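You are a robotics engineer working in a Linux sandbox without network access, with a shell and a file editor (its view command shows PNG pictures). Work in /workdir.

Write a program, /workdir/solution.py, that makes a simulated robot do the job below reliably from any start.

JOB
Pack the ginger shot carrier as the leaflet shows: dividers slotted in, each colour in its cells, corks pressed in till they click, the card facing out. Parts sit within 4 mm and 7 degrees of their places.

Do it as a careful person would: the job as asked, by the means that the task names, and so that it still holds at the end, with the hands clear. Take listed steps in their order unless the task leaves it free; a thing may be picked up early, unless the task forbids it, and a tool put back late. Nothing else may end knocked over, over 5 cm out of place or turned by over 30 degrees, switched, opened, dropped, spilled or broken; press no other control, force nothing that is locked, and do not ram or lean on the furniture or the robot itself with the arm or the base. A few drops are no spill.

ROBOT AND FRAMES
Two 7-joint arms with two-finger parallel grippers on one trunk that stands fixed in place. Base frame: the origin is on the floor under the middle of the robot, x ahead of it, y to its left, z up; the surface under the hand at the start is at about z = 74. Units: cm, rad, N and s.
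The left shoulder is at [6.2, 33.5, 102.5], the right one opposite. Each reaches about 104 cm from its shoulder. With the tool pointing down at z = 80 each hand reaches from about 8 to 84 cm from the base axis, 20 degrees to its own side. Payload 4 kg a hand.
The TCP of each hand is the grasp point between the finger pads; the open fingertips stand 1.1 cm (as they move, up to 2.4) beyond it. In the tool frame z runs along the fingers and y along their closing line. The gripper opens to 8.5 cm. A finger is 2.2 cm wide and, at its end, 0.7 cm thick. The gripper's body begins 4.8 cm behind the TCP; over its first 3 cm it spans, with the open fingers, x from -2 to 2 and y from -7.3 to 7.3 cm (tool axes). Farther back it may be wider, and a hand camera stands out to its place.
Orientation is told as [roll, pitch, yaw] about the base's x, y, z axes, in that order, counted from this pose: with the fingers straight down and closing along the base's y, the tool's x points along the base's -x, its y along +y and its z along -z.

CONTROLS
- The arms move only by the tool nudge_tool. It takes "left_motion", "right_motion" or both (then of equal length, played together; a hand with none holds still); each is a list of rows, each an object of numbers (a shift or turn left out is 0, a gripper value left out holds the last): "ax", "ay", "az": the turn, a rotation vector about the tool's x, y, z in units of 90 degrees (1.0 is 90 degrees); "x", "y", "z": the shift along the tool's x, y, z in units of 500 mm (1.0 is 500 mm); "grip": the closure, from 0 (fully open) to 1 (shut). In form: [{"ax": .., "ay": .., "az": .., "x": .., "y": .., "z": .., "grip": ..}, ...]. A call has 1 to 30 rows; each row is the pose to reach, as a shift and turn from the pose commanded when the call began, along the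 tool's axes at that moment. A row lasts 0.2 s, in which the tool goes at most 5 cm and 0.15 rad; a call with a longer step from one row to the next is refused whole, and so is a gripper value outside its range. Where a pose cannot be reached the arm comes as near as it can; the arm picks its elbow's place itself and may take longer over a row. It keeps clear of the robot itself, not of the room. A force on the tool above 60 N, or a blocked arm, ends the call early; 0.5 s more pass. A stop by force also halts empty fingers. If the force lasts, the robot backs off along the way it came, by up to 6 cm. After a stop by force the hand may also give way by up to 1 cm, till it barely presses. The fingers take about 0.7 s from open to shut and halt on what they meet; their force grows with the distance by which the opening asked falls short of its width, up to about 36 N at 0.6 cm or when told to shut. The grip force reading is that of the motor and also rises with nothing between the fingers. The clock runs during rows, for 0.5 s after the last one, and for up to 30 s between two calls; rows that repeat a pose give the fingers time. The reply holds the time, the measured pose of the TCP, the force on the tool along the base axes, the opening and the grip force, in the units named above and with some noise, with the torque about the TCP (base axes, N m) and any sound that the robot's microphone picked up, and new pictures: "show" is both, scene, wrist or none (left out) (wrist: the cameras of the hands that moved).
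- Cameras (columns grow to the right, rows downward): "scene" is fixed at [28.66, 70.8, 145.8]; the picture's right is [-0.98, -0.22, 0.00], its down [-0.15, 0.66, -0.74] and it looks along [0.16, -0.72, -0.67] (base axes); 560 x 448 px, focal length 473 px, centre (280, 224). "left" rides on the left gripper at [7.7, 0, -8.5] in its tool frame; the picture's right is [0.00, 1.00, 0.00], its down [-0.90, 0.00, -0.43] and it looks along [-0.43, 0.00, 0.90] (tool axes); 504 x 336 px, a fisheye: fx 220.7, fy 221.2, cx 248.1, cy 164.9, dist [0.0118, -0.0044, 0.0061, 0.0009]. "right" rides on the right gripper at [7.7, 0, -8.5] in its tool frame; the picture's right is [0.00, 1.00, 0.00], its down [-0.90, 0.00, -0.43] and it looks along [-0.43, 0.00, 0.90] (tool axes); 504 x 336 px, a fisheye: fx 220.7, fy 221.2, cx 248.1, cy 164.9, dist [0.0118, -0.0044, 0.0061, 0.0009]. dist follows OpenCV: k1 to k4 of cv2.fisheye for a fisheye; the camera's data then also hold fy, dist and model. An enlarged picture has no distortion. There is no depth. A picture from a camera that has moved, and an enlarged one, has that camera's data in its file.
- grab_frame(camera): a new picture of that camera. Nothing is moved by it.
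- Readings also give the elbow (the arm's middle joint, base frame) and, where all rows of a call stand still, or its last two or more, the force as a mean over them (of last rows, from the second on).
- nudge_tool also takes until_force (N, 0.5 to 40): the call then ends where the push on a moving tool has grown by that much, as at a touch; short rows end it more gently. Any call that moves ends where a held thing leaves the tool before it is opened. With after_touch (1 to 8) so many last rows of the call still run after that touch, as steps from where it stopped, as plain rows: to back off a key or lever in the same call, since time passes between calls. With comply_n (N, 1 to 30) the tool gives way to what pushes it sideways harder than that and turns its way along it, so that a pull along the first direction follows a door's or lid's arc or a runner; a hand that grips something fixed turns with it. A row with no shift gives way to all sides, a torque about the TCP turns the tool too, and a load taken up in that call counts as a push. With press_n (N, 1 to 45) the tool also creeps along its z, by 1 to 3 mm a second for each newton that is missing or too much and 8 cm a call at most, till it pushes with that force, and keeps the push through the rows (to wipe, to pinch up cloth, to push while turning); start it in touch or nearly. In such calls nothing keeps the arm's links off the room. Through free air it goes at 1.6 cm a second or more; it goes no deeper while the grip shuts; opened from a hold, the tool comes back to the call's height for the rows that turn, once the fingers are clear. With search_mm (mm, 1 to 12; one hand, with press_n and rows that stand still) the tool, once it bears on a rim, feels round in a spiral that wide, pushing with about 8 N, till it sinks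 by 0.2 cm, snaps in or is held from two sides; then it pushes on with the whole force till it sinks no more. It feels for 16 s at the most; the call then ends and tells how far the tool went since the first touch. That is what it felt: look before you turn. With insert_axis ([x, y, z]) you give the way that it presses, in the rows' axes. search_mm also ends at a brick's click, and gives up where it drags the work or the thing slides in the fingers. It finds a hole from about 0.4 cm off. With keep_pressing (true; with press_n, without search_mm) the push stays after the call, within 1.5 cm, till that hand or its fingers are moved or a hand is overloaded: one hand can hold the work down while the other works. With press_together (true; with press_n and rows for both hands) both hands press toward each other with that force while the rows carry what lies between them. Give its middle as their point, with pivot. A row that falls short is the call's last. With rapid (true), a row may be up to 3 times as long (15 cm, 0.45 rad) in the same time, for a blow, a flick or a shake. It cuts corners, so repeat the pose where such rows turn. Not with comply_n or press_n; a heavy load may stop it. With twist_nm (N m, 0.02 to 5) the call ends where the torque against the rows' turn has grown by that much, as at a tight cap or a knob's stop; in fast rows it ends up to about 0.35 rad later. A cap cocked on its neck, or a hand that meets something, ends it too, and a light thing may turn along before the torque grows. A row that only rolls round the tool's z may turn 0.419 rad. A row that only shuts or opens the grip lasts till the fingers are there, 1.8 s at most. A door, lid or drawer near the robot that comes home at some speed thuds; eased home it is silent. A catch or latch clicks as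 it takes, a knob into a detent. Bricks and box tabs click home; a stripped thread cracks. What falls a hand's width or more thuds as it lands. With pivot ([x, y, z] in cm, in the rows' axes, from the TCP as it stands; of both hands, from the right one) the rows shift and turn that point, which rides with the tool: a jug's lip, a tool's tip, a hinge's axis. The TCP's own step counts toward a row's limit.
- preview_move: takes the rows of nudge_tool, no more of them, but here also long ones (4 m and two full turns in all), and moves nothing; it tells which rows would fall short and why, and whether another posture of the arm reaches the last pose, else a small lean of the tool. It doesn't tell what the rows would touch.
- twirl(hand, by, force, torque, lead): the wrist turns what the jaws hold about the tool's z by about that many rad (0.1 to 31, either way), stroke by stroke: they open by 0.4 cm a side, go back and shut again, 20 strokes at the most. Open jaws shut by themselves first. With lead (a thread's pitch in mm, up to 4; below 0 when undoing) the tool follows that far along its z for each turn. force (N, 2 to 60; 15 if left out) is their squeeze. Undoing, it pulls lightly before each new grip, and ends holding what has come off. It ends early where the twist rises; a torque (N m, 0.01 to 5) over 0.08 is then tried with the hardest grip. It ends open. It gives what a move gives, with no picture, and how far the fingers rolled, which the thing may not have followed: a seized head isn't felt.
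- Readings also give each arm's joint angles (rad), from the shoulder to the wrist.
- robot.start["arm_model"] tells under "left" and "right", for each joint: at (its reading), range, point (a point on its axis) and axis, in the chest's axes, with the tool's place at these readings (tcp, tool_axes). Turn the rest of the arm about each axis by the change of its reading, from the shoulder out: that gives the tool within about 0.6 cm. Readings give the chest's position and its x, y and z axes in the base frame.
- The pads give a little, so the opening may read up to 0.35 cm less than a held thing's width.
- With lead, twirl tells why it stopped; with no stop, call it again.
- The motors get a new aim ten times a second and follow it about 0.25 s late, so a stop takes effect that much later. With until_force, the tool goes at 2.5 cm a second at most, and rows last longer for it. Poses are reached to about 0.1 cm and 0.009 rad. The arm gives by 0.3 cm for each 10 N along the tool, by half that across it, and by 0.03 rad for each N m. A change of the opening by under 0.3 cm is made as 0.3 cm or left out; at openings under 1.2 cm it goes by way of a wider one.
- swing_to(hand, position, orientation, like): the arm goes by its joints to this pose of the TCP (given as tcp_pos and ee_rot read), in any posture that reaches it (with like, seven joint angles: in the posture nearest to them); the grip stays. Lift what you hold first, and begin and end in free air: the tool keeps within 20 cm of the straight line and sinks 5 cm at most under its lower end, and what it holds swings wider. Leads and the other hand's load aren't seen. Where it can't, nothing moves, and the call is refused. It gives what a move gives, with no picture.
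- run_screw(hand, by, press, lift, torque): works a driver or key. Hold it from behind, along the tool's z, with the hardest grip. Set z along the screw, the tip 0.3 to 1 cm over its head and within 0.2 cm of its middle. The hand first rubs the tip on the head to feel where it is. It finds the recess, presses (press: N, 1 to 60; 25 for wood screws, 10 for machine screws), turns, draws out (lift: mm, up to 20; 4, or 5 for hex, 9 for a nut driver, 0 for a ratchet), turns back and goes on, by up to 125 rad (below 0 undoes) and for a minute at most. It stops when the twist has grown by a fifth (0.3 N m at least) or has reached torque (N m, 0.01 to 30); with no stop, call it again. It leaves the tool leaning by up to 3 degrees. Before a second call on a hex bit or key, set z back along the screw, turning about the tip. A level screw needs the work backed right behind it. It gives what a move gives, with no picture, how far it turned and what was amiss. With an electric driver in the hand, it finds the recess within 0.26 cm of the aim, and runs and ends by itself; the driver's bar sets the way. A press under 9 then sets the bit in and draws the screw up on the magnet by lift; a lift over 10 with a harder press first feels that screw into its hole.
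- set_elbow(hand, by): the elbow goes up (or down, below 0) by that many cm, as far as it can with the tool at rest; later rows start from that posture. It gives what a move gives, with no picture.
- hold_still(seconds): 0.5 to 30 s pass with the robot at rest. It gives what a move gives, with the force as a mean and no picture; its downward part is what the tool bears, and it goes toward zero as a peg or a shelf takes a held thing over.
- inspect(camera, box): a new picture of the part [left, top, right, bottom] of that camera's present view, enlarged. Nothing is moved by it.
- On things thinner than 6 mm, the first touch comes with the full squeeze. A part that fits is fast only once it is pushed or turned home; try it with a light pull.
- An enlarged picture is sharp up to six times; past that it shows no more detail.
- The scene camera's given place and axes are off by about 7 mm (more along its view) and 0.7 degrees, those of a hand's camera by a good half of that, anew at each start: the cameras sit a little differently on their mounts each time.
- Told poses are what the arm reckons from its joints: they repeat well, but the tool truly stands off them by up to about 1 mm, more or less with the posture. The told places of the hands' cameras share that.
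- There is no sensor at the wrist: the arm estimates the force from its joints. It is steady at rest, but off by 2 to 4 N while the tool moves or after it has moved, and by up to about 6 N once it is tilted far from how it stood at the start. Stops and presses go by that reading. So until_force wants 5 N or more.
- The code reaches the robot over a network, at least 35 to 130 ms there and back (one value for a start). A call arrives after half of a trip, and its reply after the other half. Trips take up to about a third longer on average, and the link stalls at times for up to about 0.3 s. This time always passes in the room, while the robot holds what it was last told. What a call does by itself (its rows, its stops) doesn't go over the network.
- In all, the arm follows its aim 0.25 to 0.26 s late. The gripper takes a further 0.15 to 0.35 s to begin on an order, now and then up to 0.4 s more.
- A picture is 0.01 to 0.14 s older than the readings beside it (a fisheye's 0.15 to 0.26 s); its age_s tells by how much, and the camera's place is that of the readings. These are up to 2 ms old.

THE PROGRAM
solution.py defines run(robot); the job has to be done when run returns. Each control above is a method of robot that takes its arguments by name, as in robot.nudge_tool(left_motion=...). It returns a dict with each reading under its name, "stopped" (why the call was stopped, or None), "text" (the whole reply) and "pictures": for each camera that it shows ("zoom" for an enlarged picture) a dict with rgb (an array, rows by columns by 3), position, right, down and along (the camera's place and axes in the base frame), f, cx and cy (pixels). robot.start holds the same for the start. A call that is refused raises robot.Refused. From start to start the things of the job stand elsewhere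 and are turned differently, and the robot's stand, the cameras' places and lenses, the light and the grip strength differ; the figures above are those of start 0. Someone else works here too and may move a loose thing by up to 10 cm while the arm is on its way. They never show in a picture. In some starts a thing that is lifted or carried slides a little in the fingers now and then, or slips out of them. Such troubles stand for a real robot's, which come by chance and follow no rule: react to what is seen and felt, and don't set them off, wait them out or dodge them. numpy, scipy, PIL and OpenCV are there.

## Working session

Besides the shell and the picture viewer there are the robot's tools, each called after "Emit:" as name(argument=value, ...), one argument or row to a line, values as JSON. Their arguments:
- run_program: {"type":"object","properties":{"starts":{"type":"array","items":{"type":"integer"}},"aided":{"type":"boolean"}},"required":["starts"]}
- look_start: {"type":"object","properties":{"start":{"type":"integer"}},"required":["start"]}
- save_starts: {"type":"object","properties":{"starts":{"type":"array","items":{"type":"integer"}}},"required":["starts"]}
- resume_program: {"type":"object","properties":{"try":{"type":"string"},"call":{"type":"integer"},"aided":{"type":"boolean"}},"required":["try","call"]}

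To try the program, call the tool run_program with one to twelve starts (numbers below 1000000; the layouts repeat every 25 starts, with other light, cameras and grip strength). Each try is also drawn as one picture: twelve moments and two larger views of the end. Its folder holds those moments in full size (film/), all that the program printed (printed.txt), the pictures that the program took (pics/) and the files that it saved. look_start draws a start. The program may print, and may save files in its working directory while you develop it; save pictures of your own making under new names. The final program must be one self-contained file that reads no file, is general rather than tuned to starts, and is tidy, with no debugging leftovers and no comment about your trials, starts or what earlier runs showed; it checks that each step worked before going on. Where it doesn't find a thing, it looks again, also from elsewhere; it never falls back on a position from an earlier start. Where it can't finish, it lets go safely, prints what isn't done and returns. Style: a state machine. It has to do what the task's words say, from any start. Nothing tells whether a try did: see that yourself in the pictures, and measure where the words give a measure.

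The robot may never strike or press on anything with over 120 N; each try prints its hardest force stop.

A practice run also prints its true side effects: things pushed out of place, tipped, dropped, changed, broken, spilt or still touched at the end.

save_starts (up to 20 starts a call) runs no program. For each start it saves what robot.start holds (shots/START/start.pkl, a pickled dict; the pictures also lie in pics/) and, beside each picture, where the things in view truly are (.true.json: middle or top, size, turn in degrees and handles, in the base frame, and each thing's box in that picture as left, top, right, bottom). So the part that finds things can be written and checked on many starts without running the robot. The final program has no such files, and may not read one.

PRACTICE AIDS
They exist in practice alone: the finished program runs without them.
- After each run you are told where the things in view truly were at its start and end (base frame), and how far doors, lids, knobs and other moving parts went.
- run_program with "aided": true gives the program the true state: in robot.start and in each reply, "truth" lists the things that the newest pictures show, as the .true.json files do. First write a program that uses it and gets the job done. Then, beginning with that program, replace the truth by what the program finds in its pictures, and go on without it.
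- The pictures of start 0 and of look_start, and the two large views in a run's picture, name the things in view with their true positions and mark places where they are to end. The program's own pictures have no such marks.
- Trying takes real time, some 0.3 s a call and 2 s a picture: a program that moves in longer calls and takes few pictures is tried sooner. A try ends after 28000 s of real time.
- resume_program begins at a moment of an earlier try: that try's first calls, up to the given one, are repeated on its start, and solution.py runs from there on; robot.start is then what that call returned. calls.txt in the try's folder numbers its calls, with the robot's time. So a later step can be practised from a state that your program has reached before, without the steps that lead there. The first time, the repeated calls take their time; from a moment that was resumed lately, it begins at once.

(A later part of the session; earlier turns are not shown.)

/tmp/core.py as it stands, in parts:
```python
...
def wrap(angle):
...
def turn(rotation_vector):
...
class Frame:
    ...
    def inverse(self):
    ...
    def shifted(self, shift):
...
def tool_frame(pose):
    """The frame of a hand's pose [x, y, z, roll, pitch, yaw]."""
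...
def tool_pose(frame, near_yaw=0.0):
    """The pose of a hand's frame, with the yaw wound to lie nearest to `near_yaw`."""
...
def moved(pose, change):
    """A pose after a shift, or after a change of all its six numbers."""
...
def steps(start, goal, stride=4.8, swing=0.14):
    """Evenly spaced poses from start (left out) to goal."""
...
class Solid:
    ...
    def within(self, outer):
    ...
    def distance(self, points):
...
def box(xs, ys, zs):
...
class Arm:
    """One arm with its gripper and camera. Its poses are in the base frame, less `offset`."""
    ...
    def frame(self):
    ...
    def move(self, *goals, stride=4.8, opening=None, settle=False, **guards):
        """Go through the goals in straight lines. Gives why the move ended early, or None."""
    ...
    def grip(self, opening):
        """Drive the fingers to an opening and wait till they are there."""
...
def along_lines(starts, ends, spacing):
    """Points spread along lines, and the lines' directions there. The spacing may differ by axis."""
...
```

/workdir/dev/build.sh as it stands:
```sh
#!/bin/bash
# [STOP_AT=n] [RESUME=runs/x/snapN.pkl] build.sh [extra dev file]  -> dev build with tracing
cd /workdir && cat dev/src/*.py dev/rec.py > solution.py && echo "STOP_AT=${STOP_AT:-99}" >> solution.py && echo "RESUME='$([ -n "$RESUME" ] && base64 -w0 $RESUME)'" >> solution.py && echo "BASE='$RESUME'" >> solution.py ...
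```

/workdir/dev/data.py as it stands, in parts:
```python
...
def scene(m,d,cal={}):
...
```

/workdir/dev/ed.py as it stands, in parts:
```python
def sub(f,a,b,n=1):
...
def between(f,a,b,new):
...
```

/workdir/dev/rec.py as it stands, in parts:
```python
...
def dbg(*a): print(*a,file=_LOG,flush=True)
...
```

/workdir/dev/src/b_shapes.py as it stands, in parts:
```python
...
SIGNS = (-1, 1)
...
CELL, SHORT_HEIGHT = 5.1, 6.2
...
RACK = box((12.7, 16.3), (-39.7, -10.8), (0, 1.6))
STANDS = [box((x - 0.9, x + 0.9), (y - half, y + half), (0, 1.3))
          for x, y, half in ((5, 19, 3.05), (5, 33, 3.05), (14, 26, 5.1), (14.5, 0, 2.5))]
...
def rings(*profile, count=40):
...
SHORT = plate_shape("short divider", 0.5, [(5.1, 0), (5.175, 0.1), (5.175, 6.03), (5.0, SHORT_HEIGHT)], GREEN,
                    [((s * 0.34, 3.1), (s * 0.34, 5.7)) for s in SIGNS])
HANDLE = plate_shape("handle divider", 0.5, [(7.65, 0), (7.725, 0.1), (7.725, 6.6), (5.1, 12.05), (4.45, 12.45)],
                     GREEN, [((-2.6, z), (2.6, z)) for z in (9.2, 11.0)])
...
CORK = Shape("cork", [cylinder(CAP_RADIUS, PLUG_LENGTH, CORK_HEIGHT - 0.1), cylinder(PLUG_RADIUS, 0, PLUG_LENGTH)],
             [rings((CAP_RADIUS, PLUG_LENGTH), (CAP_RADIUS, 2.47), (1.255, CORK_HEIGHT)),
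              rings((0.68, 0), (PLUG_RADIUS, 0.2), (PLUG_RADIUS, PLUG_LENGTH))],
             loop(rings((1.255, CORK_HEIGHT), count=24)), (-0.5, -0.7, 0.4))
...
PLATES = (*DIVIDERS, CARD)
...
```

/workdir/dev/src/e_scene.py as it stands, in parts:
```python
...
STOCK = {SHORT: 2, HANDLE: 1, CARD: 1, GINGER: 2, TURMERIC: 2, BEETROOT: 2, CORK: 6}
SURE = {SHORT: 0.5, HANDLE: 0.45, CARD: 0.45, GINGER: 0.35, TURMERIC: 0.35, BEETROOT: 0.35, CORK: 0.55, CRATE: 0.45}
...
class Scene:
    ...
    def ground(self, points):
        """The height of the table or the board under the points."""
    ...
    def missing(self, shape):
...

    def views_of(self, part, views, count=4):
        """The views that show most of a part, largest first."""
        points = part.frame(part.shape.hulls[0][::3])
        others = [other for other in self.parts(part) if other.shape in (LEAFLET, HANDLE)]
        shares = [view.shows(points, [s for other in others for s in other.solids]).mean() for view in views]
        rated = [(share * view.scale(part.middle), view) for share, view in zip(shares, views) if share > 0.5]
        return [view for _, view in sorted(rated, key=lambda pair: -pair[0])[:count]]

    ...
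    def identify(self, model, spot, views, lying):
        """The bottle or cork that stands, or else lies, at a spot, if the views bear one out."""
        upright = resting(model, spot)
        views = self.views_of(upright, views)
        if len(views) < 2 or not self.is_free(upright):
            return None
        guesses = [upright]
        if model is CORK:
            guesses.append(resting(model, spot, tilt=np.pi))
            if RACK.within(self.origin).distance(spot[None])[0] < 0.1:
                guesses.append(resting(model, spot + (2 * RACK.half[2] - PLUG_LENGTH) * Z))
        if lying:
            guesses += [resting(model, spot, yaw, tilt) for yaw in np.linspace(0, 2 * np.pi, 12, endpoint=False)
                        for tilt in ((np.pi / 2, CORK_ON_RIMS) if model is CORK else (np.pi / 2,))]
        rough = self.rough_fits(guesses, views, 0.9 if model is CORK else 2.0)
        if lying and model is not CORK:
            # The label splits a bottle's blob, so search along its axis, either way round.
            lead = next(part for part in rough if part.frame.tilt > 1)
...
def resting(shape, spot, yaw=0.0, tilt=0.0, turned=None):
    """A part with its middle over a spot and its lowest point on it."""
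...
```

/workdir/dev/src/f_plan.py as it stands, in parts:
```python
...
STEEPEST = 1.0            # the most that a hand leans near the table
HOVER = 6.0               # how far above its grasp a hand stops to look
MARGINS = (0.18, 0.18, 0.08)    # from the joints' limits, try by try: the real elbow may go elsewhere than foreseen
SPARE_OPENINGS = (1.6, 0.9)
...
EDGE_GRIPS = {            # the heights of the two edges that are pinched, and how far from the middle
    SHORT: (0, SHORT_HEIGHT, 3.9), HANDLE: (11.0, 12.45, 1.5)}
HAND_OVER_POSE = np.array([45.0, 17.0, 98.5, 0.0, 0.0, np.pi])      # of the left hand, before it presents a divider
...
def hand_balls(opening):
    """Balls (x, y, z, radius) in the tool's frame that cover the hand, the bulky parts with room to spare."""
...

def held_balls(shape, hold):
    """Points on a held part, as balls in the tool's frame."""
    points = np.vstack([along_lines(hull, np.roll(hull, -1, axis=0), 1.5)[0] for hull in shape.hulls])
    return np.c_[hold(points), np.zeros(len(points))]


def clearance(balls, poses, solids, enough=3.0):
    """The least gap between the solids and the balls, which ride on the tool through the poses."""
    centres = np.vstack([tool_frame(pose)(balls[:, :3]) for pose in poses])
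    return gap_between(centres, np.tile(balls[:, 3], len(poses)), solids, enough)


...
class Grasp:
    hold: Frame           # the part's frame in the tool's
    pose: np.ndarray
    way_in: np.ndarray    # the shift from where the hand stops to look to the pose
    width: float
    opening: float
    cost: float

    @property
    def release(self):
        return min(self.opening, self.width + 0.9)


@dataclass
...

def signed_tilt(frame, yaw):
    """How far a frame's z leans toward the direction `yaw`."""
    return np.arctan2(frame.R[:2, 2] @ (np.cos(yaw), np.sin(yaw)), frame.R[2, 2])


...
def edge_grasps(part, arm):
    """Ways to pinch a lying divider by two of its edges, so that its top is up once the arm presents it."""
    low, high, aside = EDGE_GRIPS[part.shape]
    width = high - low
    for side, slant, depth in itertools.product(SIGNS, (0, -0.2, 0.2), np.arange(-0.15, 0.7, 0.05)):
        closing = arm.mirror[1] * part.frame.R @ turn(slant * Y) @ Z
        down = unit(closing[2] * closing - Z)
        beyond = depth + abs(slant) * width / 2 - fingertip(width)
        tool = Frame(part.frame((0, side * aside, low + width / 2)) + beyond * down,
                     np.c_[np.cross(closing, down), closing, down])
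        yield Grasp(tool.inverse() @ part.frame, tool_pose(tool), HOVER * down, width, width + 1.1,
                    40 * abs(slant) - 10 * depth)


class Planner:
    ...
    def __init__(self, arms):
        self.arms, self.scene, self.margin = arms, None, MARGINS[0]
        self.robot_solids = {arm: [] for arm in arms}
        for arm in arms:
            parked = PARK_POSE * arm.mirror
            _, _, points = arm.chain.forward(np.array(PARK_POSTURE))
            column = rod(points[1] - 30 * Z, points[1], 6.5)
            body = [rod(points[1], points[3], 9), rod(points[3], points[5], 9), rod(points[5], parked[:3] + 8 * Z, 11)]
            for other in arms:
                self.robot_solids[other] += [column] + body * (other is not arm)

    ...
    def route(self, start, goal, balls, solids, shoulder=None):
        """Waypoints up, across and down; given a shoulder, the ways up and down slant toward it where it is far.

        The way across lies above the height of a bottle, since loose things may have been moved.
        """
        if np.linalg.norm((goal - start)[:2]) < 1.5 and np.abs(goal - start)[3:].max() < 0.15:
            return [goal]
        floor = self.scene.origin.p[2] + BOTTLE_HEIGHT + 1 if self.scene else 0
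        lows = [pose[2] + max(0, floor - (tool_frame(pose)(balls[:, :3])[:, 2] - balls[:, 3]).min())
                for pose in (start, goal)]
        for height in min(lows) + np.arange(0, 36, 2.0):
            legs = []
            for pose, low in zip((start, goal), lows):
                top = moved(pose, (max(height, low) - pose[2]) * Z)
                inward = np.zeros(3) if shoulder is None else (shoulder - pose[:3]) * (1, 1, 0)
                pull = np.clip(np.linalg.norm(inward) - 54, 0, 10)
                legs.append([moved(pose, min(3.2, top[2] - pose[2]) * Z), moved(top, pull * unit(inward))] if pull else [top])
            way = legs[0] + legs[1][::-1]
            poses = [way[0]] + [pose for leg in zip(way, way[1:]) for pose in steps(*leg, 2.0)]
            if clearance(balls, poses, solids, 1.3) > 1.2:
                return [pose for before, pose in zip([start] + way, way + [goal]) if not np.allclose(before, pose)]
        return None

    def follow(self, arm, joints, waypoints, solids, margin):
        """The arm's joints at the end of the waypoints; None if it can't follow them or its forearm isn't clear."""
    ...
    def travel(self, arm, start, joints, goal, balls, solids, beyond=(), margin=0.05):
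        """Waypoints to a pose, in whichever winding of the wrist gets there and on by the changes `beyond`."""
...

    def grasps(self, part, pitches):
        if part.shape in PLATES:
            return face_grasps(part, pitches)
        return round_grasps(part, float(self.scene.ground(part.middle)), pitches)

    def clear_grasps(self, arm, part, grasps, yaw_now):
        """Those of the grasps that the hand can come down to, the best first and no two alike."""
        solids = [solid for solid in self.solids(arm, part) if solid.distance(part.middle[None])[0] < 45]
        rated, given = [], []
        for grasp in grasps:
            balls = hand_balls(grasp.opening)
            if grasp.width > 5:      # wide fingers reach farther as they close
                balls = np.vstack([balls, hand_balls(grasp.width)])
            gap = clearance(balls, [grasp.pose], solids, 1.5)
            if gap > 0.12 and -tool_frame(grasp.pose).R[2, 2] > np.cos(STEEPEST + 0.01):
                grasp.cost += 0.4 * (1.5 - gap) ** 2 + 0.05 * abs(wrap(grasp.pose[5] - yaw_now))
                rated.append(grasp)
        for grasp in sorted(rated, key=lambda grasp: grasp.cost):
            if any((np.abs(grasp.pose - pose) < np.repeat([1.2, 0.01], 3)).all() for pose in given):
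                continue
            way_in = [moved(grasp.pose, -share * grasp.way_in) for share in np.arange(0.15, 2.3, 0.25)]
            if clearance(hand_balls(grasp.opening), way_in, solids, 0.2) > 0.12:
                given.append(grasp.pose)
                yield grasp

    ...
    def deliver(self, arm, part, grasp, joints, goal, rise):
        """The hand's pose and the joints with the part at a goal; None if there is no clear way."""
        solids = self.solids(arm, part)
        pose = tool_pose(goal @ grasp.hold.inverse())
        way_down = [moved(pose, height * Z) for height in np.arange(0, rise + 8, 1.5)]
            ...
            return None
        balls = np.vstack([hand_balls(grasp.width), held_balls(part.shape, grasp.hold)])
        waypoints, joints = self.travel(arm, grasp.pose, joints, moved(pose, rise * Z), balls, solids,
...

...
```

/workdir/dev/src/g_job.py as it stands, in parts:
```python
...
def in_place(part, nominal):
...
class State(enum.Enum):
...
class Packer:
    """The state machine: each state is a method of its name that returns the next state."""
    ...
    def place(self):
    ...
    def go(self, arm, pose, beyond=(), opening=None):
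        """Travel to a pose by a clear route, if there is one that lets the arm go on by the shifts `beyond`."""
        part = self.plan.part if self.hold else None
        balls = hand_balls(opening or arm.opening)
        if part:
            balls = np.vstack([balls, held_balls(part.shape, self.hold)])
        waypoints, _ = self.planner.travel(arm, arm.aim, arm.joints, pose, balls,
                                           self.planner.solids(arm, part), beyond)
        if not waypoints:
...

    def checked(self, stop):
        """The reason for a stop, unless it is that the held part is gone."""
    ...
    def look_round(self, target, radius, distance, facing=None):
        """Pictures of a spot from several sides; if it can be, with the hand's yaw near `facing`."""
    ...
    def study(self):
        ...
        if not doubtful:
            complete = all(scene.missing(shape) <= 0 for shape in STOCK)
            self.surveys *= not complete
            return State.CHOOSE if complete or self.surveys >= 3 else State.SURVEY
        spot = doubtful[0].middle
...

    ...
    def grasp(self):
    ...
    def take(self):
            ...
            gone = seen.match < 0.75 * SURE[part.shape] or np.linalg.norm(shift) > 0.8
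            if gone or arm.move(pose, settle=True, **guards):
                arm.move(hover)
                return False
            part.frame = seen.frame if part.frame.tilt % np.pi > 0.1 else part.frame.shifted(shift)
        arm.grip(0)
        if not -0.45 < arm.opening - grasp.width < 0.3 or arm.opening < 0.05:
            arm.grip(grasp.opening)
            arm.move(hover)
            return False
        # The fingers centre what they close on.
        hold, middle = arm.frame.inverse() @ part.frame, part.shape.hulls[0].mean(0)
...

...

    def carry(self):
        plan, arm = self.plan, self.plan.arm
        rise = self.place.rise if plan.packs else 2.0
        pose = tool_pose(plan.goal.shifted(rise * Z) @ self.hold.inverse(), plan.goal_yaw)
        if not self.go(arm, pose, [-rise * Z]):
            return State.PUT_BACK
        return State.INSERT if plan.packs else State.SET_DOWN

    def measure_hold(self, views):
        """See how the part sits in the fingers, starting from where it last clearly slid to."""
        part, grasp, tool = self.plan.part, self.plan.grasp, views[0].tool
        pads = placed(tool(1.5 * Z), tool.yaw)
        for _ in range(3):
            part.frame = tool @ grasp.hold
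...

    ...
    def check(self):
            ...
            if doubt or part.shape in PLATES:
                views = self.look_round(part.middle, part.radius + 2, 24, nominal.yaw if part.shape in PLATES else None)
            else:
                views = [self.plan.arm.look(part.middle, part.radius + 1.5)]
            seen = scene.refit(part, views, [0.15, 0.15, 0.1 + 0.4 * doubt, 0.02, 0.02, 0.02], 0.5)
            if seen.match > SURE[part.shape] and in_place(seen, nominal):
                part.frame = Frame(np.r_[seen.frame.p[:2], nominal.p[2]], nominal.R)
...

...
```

View /workdir/view/a.png

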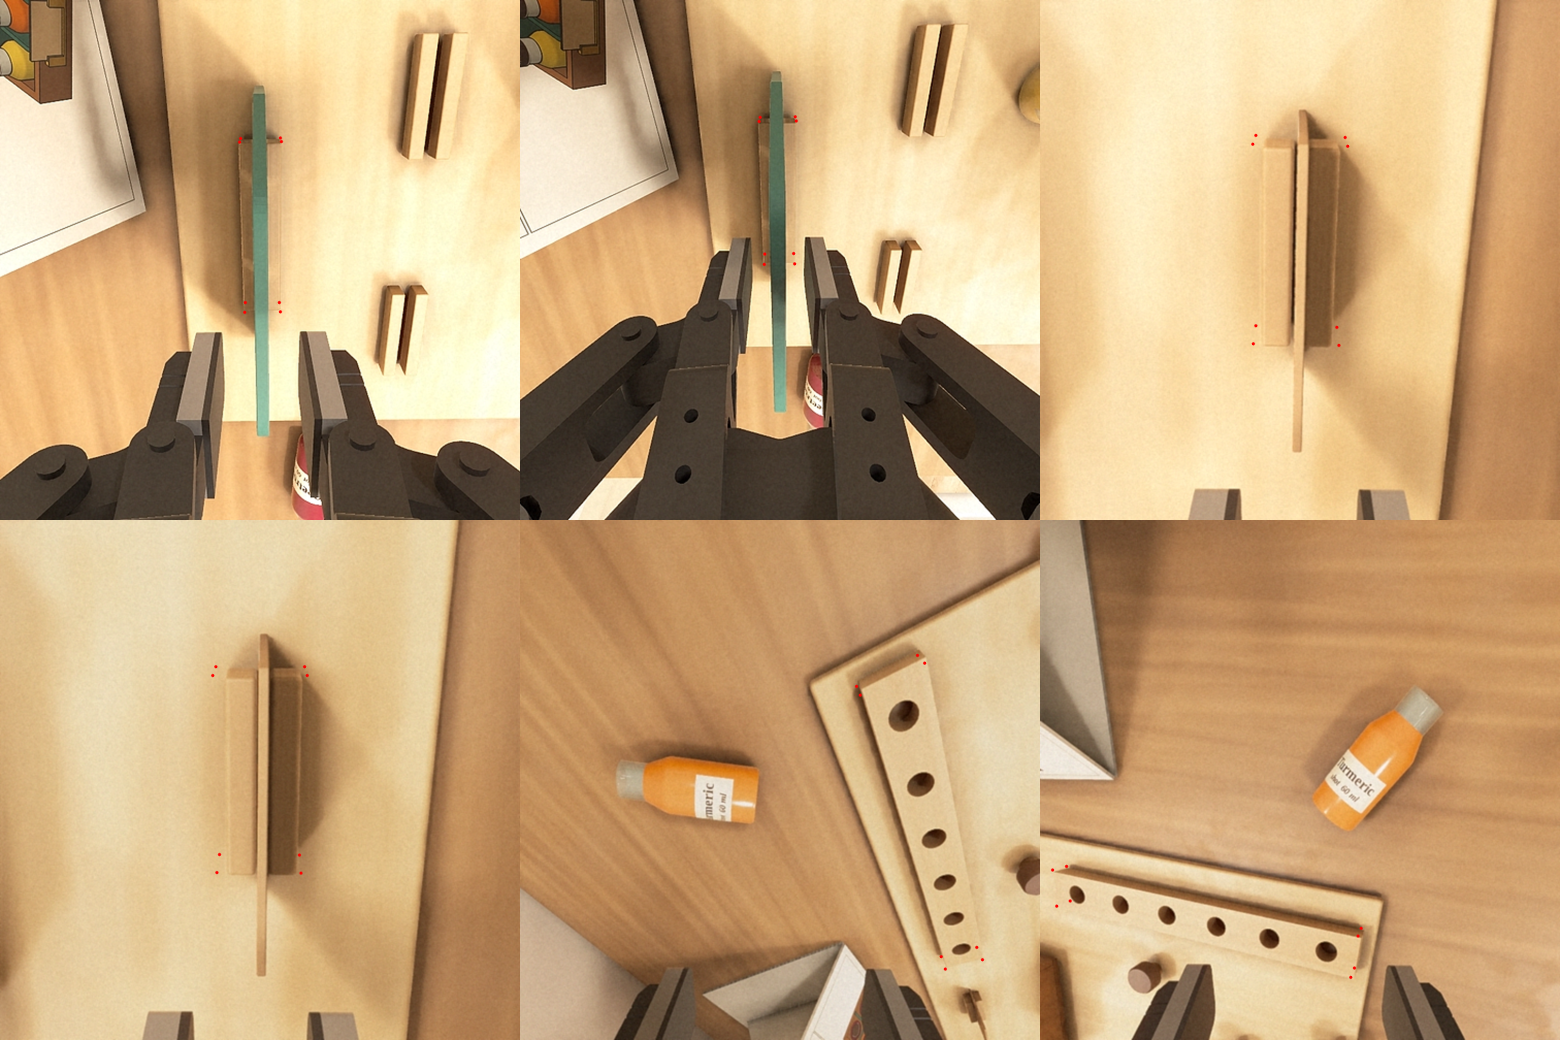

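```bash
cd /workdir/dev && python3 - <<'E'
from ed import *
sub('b_shapes.py','box((x - 0.9, x + 0.9), (y - half','box((x - 1.1, x + 1.1), (y - half')
# grasps that failed
sub('f_plan.py','''        self.robot_solids = {arm: [] for arm in arms}
''','''        self.blocked = []      # grasp poses at which the hand met something or got no hold
        self.robot_solids = {arm: [] for arm in arms}
''')
sub('f_plan.py','''            if gap > 0.12 and -tool_frame(grasp.pose).R[2, 2] > np.cos(STEEPEST + 0.01):
                grasp.cost += 0.4 * (1.5 - gap) ** 2 + 0.05 * abs(wrap(grasp.pose[5] - yaw_now))
''','''            if gap > 0.12 and -tool_frame(grasp.pose).R[2, 2] > np.cos(STEEPEST + 0.01):
                grasp.cost += 0.4 * (1.5 - gap) ** 2 + 0.05 * abs(wrap(grasp.pose[5] - yaw_now))
                grasp.cost += 10 * sum(alike(grasp.pose, pose, 0.15) for pose in self.blocked)
''')
sub('f_plan.py','''            if any((np.abs(grasp.pose - pose) < np.repeat([1.2, 0.01], 3)).all() for pose in given):''',
'''            if any(alike(grasp.pose, pose, 0.01) for pose in given):''')
sub('f_plan.py','''def signed_tilt(frame, yaw):''','''def alike(pose, other, angle):
    return np.abs(pose - other)[:3].max() < 1.2 and np.abs(wrap(pose - other))[3:].max() < angle


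def signed_tilt(frame, yaw):''')
sub('f_plan.py','''    SHORT: (0, SHORT_HEIGHT, 3.9), HANDLE: (11.0, 12.45, 1.5)}''','''    SHORT: (0, SHORT_HEIGHT, (3.9, -3.9, 2.5, -2.5)), HANDLE: (11.0, 12.45, (1.5, -1.5))}''')
sub('f_plan.py','''    low, high, aside = EDGE_GRIPS[part.shape]
    width = high - low
    for side, slant, depth in itertools.product(SIGNS, (0''','''    low, high, shifts = EDGE_GRIPS[part.shape]
    width = high - low
    for shift, slant, depth in itertools.product(shifts, (0''')
sub('f_plan.py','part.frame((0, side * aside, low + width / 2))','part.frame((0, shift, low + width / 2))')
sub('f_plan.py','40 * abs(slant) - 10 * depth)','40 * abs(slant) - 10 * depth - abs(shift))')
sub('g_job.py','''            if gone or arm.move(pose, settle=True, **guards):
                arm.move(hover)
                return False
''','''            if gone or arm.move(pose, settle=True, **guards):
                self.planner.blocked.append(grasp.pose)
                arm.move(hover)
                return False
''')
sub('g_job.py','''            arm.grip(grasp.opening)
            arm.move(hover)
            return False
''','''            self.planner.blocked.append(grasp.pose)
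            arm.grip(grasp.opening)
            arm.move(hover)
            return False
''')
# low carry
sub('f_plan.py','''    def grasps(self, part, pitches):''','''    def low_way(self, arm, part, balls, goal, beyond):
        """Waypoints that keep a part just clear of the board, as near to a goal as a straight line is free."""
        solids = self.solids(arm, part)
        lifted = moved(arm.aim, max(self.scene.origin.p[2] + LOW_LIFT - part.lowest, 1) * Z)
        least = np.clip(clearance(balls, [lifted], solids), 0.4, 1.3) - 0.1
        toward, ends = (goal - lifted)[:3] * (1, 1, 0), []
        for angle in (0, -0.35, 0.35, -0.7, 0.7):
            way = steps(lifted, moved(lifted, np.cos(angle) * turn(angle * Z) @ toward), 1.0)
            ends += list(itertools.takewhile(lambda pose: clearance(balls, [pose], solids, 1.3) > least, way))[-1:]
        for end in sorted(ends, key=lambda pose: np.linalg.norm((goal - pose)[:2])):
            joints = self.follow(arm, arm.joints, [arm.aim, lifted, end], solids, self.margin)
            if joints is not None and self.travel(arm, end, joints, goal, balls, solids, beyond, self.margin)[0]:
                return [lifted, end]
        return []

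    def grasps(self, part, pitches):''')
sub('f_plan.py','''MARGINS = (''','''LOW_LIFT = 3.0            # how far over the board a part is carried where the way is free
MARGINS = (''')
sub('f_plan.py','''        The way across lies above the height of a bottle, since loose things may have been moved.
''','''        The way across lies above the height of a bottle, in case one stands where it isn't known.
''')
sub('g_job.py','''        part = self.plan.part if self.hold else None
        balls = hand_balls(opening or arm.opening)
        if part:
            balls = np.vstack([balls, held_balls(part.shape, self.hold)])
''','''        part = self.plan.part if self.hold else None
        balls = loaded_balls(arm.opening, part.shape, self.hold) if part else hand_balls(opening or arm.opening)
''')
between('f_plan.py','def held_balls(shape, hold):','def clearance(','''def loaded_balls(opening, shape, hold):
    """The hand's balls, and points on the part that it holds."""
    points = np.vstack([along_lines(hull, np.roll(hull, -1, axis=0), 1.5)[0] for hull in shape.hulls])
    return np.vstack([hand_balls(opening), np.c_[hold(points), np.zeros(len(points))]])


''')
sub('f_plan.py','np.vstack([hand_balls(grasp.width), held_balls(part.shape, grasp.hold)])','loaded_balls(grasp.width, part.shape, grasp.hold)',2)
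between('g_job.py','    def carry(self):','    def measure_hold(','''    def carry(self):
        """Bring the part over its goal; glass and what rolls stays low while all that stands about is known."""
        plan, arm, part = self.plan, self.plan.arm, self.plan.part
        rise = self.place.rise if plan.packs else 2.0
        pose = tool_pose(plan.goal.shifted(rise * Z) @ self.hold.inverse(), plan.goal_yaw)
        if part.shape not in PLATES and self.scene.complete:
            balls = loaded_balls(arm.opening, part.shape, self.hold)
            self.checked(arm.move(*self.planner.low_way(arm, part, balls, pose, [-rise * Z]), stride=2.0))
        if not self.go(arm, pose, [-rise * Z]):
            return State.PUT_BACK
        return State.INSERT if plan.packs else State.SET_DOWN

''')
sub('e_scene.py','''    def views_of(self''','''    @property
    def complete(self):
        return all(self.missing(shape) <= 0 for shape in STOCK)

    def views_of(self''')
sub('g_job.py','''            complete = all(scene.missing(shape) <= 0 for shape in STOCK)
            self.surveys *= not complete
            return State.CHOOSE if complete or self.surveys >= 3 else State.SURVEY''','''            self.surveys *= not scene.complete
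            return State.CHOOSE if scene.complete or self.surveys >= 3 else State.SURVEY''')
# both levels near the board's edge
sub('e_scene.py','''        guesses = [upright]
        if model is CORK:
            guesses.append(resting(model, spot, tilt=np.pi))
            if RACK''','''        levels = set(self.ground(spot + rings((1.5, 0), count=4)))      # two, at the board's edge
        guesses = [resting(model, np.r_[spot[:2], level], tilt=tilt)
                   for level in levels for tilt in ((0, np.pi) if model is CORK else (0,))]
        if model is CORK:
            if RACK''')
sub('e_scene.py','''        if model is CORK:
            if RACK.within(self.origin).distance(spot[None])[0] < 0.1:
                guesses.append(''','''        if model is CORK and RACK.within(self.origin).distance(spot[None])[0] < 0.1:
            guesses.append(''')
sub('g_job.py','''                views = self.look_round(part.middle, part.radius + 2, 24, nominal.yaw if part.shape in PLATES else None)
''','''                facing = nominal.yaw + 0.8 * doubt if part.shape in PLATES else None
                views = self.look_round(part.middle, part.radius + 2, 24, facing)
''')
sub('g_job.py','''            if seen.match > SURE[part.shape] and in_place(seen, nominal):''','''            if seen.match > (0.8 if doubt else 1) * SURE[part.shape] and in_place(seen, nominal):''')
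E
grep -n "held_balls" src/*.py
cat > x_slip.py <<'E'

# dev: let chosen parts fall at a random row of their carry, to practise the recovery
_rows=Arm.rows; _carry=Packer.carry; _checked=Packer.checked; _left=[None,None]
def _rows2(self,poses,opening=None):
    r=_rows(self,poses,opening); k=self.side+'_motion'
    if _left[0] is not None:
        n=_left[0]; _left[0]-=len(r[k])
        if _left[0]<0:
            for row in r[k][n:]: row['grip']=float(1-min(_left[1]+1.5,8.4)/8.5)
            r[k]=r[k][:n+2]; _left[0]=None; _left[1]='gone'; dbg('DROP')
    return r
_call=Arm.call
def _call2(self,control,**a):
    r=_call(self,control,**a)
    if _left[1]=='gone':
        _left[1]=None; self.aim=self.pose; self.grip(self.opening); raise Slipped
    return r
def _carry2(self):
    k=self.places.index(self.place); done=self.__dict__.setdefault('_dropped',set())
    if k not in done and k in DROPS and self.plan.packs:
        done.add(k); rng=np.random.default_rng(int(abs(self.robot.start['pictures'].get('scene',{'f':1})['f'])*1000)+k*77+SEED)
        _left[:]=int(rng.integers(*ROWS)),self.plan.grasp.width
    try: return _carry(self)
    finally: _left[:]=None,None
Arm.rows=_rows2; Arm.call=_call2; Packer.carry=_carry2
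E
cat > /tmp/x1.py <<'E'
DROPS={0,1,2}; ROWS=(4,13); SEED=0
E
STOP_AT=3 ./build.sh dev/x_slip.py /tmp/x1.py; timeout 500 ./P mock.py 0 6 7 20 23
```

```text
2054 solution.py
0 t659 short0 swings3 Lsh Lsh Lha Rgi Lgi Rtu Rtu Lbep-0.3 Rbe Rcop0.3 Rco Rco (rcop0.8) (rcop0.6) Rco (rcop-0.8) (rcop-0.8) Rco (rco) (rcop-0.6) Rco Rca
6 t658 short0 swings3 Lsh Lsh Lha Lgi Lgi Rtu (rco)[8s] (rtu) (rtup-0.6) Rtu Rbe Lbe Rco Rco Rco Rco (rcop0.8) (rcop0.8) Rco (rcop0.5) Rco Rca
7 t590 short0 swings2 Lsh Lsh Lha Lgi Lgi Rtu Rtu Lbe Rbe Rco Rco Rco (rcop0.8) (rcop0.8) Rco (rco) (rcop-0.6) Rco FAIL cork FAIL cork FAIL cork
20 t576 short1 swings4 Lsh Lsh Lha Lgi Lgip-0.3 Rtu Rtup-0.3 Lbe (rbep0.8) Lbe Rco Rco Rco Rco Rco Rco Rca
23 t554 short0 swings2 Lsh Lsh Lha Lgi Rgip-0.3 Ltu Rtu Rbe Rbe Rco Rco Rco Rco Rco (rcop-0.1) Rco Rca
```

```bash
cd /workdir && ls dev dev/src runs | head -100 && cat dev/build.sh && cat dev/x_slip.py && cat /tmp/x1.py; wc -l dev/src/*.py solution.py
```

```text
dev:
L.sh
P
base0.py
build.sh
collect.py
crate0.py
crate1.py
data.py
ed.py
fall_all.sh
fallen.py
fit0.py
geo.py
he0.npy
heL.npy
heR.npy
leaf.py
leaflets.pkl
meas.py
meas2.py
meas3.py
mm.py
mock.py
mont.py
mover.py
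ov.py
rec.py
recal.py
rect.py
res.py
slides.py
slips.py
src
stock.py
t1.py
t2.py
t3.py
t4.py
t5.py
tab.py
trace.py
why.py
whysnap.py
x_drop.py
x_slip.py

dev/src:
a_geometry.py
b_shapes.py
c_arm.py
d_vision.py
e_scene.py
f_plan.py
g_job.py

runs:
002_start1
004_start7
005_start0
006_start0
007_start0
008_start0
009_start0
010_start0
011_start1
011_start11
011_start12
011_start14
011_start17
011_start2
011_start3
011_start8
012_start12
013_start12
014_start0
014_start16
014_start19
014_start5
015_start17
015_start3
016_start12
016_start17
017_start12
017_start16
017_start20
017_start24
018_start12
018_start20
019_start16
019_start22
019_start4
020_start4
021_start1
021_start10
021_start18
021_start23
021_start5
021_start6
021_start8
#!/bin/bash
# [STOP_AT=n] [RESUME=runs/x/snapN.pkl] build.sh [extra dev file]  -> dev build with tracing
cd /workdir && cat dev/src/*.py dev/rec.py > solution.py && echo "STOP_AT=${STOP_AT:-99}" >> solution.py && echo "RESUME='$([ -n "$RESUME" ] && base64 -w0 $RESUME)'" >> solution.py && echo "BASE='$RESUME'" >> solution.py && cat dev/trace.py "$@" >> solution.py && python3 -c "import ast;ast.parse(open('solution.py').read())" && wc -l solution.py

# dev: let chosen parts fall at a random row of their carry, to practise the recovery
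_rows=Arm.rows; _carry=Packer.carry; _checked=Packer.checked; _left=[None,None]
def _rows2(self,poses,opening=None):
    r=_rows(self,poses,opening); k=self.side+'_motion'
    if _left[0] is not None:
        n=_left[0]; _left[0]-=len(r[k])
        if _left[0]<0:
            for row in r[k][n:]: row['grip']=float(1-min(_left[1]+1.5,8.4)/8.5)
            r[k]=r[k][:n+2]; _left[0]=None; _left[1]='gone'; dbg('DROP')
    return r
_call=Arm.call
def _call2(self,control,**a):
    r=_call(self,control,**a)
    if _left[1]=='gone':
        _left[1]=None; self.aim=self.pose; self.grip(self.opening); raise Slipped
    return r
def _carry2(self):
    k=self.places.index(self.place); done=self.__dict__.setdefault('_dropped',set())
    if k not in done and k in DROPS and self.plan.packs:
        done.add(k); rng=np.random.default_rng(int(abs(self.robot.start['pictures'].get('scene',{'f':1})['f'])*1000)+k*77+SEED)
        _left[:]=int(rng.integers(*ROWS)),self.plan.grasp.width
    try: return _carry(self)
    finally: _left[:]=None,None
Arm.rows=_rows2; Arm.call=_call2; Packer.carry=_carry2
DROPS={0,1,2}; ROWS=(4,13); SEED=0
   144 dev/src/a_geometry.py
   144 dev/src/b_shapes.py
   183 dev/src/c_arm.py
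   247 dev/src/d_vision.py
   258 dev/src/e_scene.py
   355 dev/src/f_plan.py
   580 dev/src/g_job.py
  2054 solution.py
  3965 total
```

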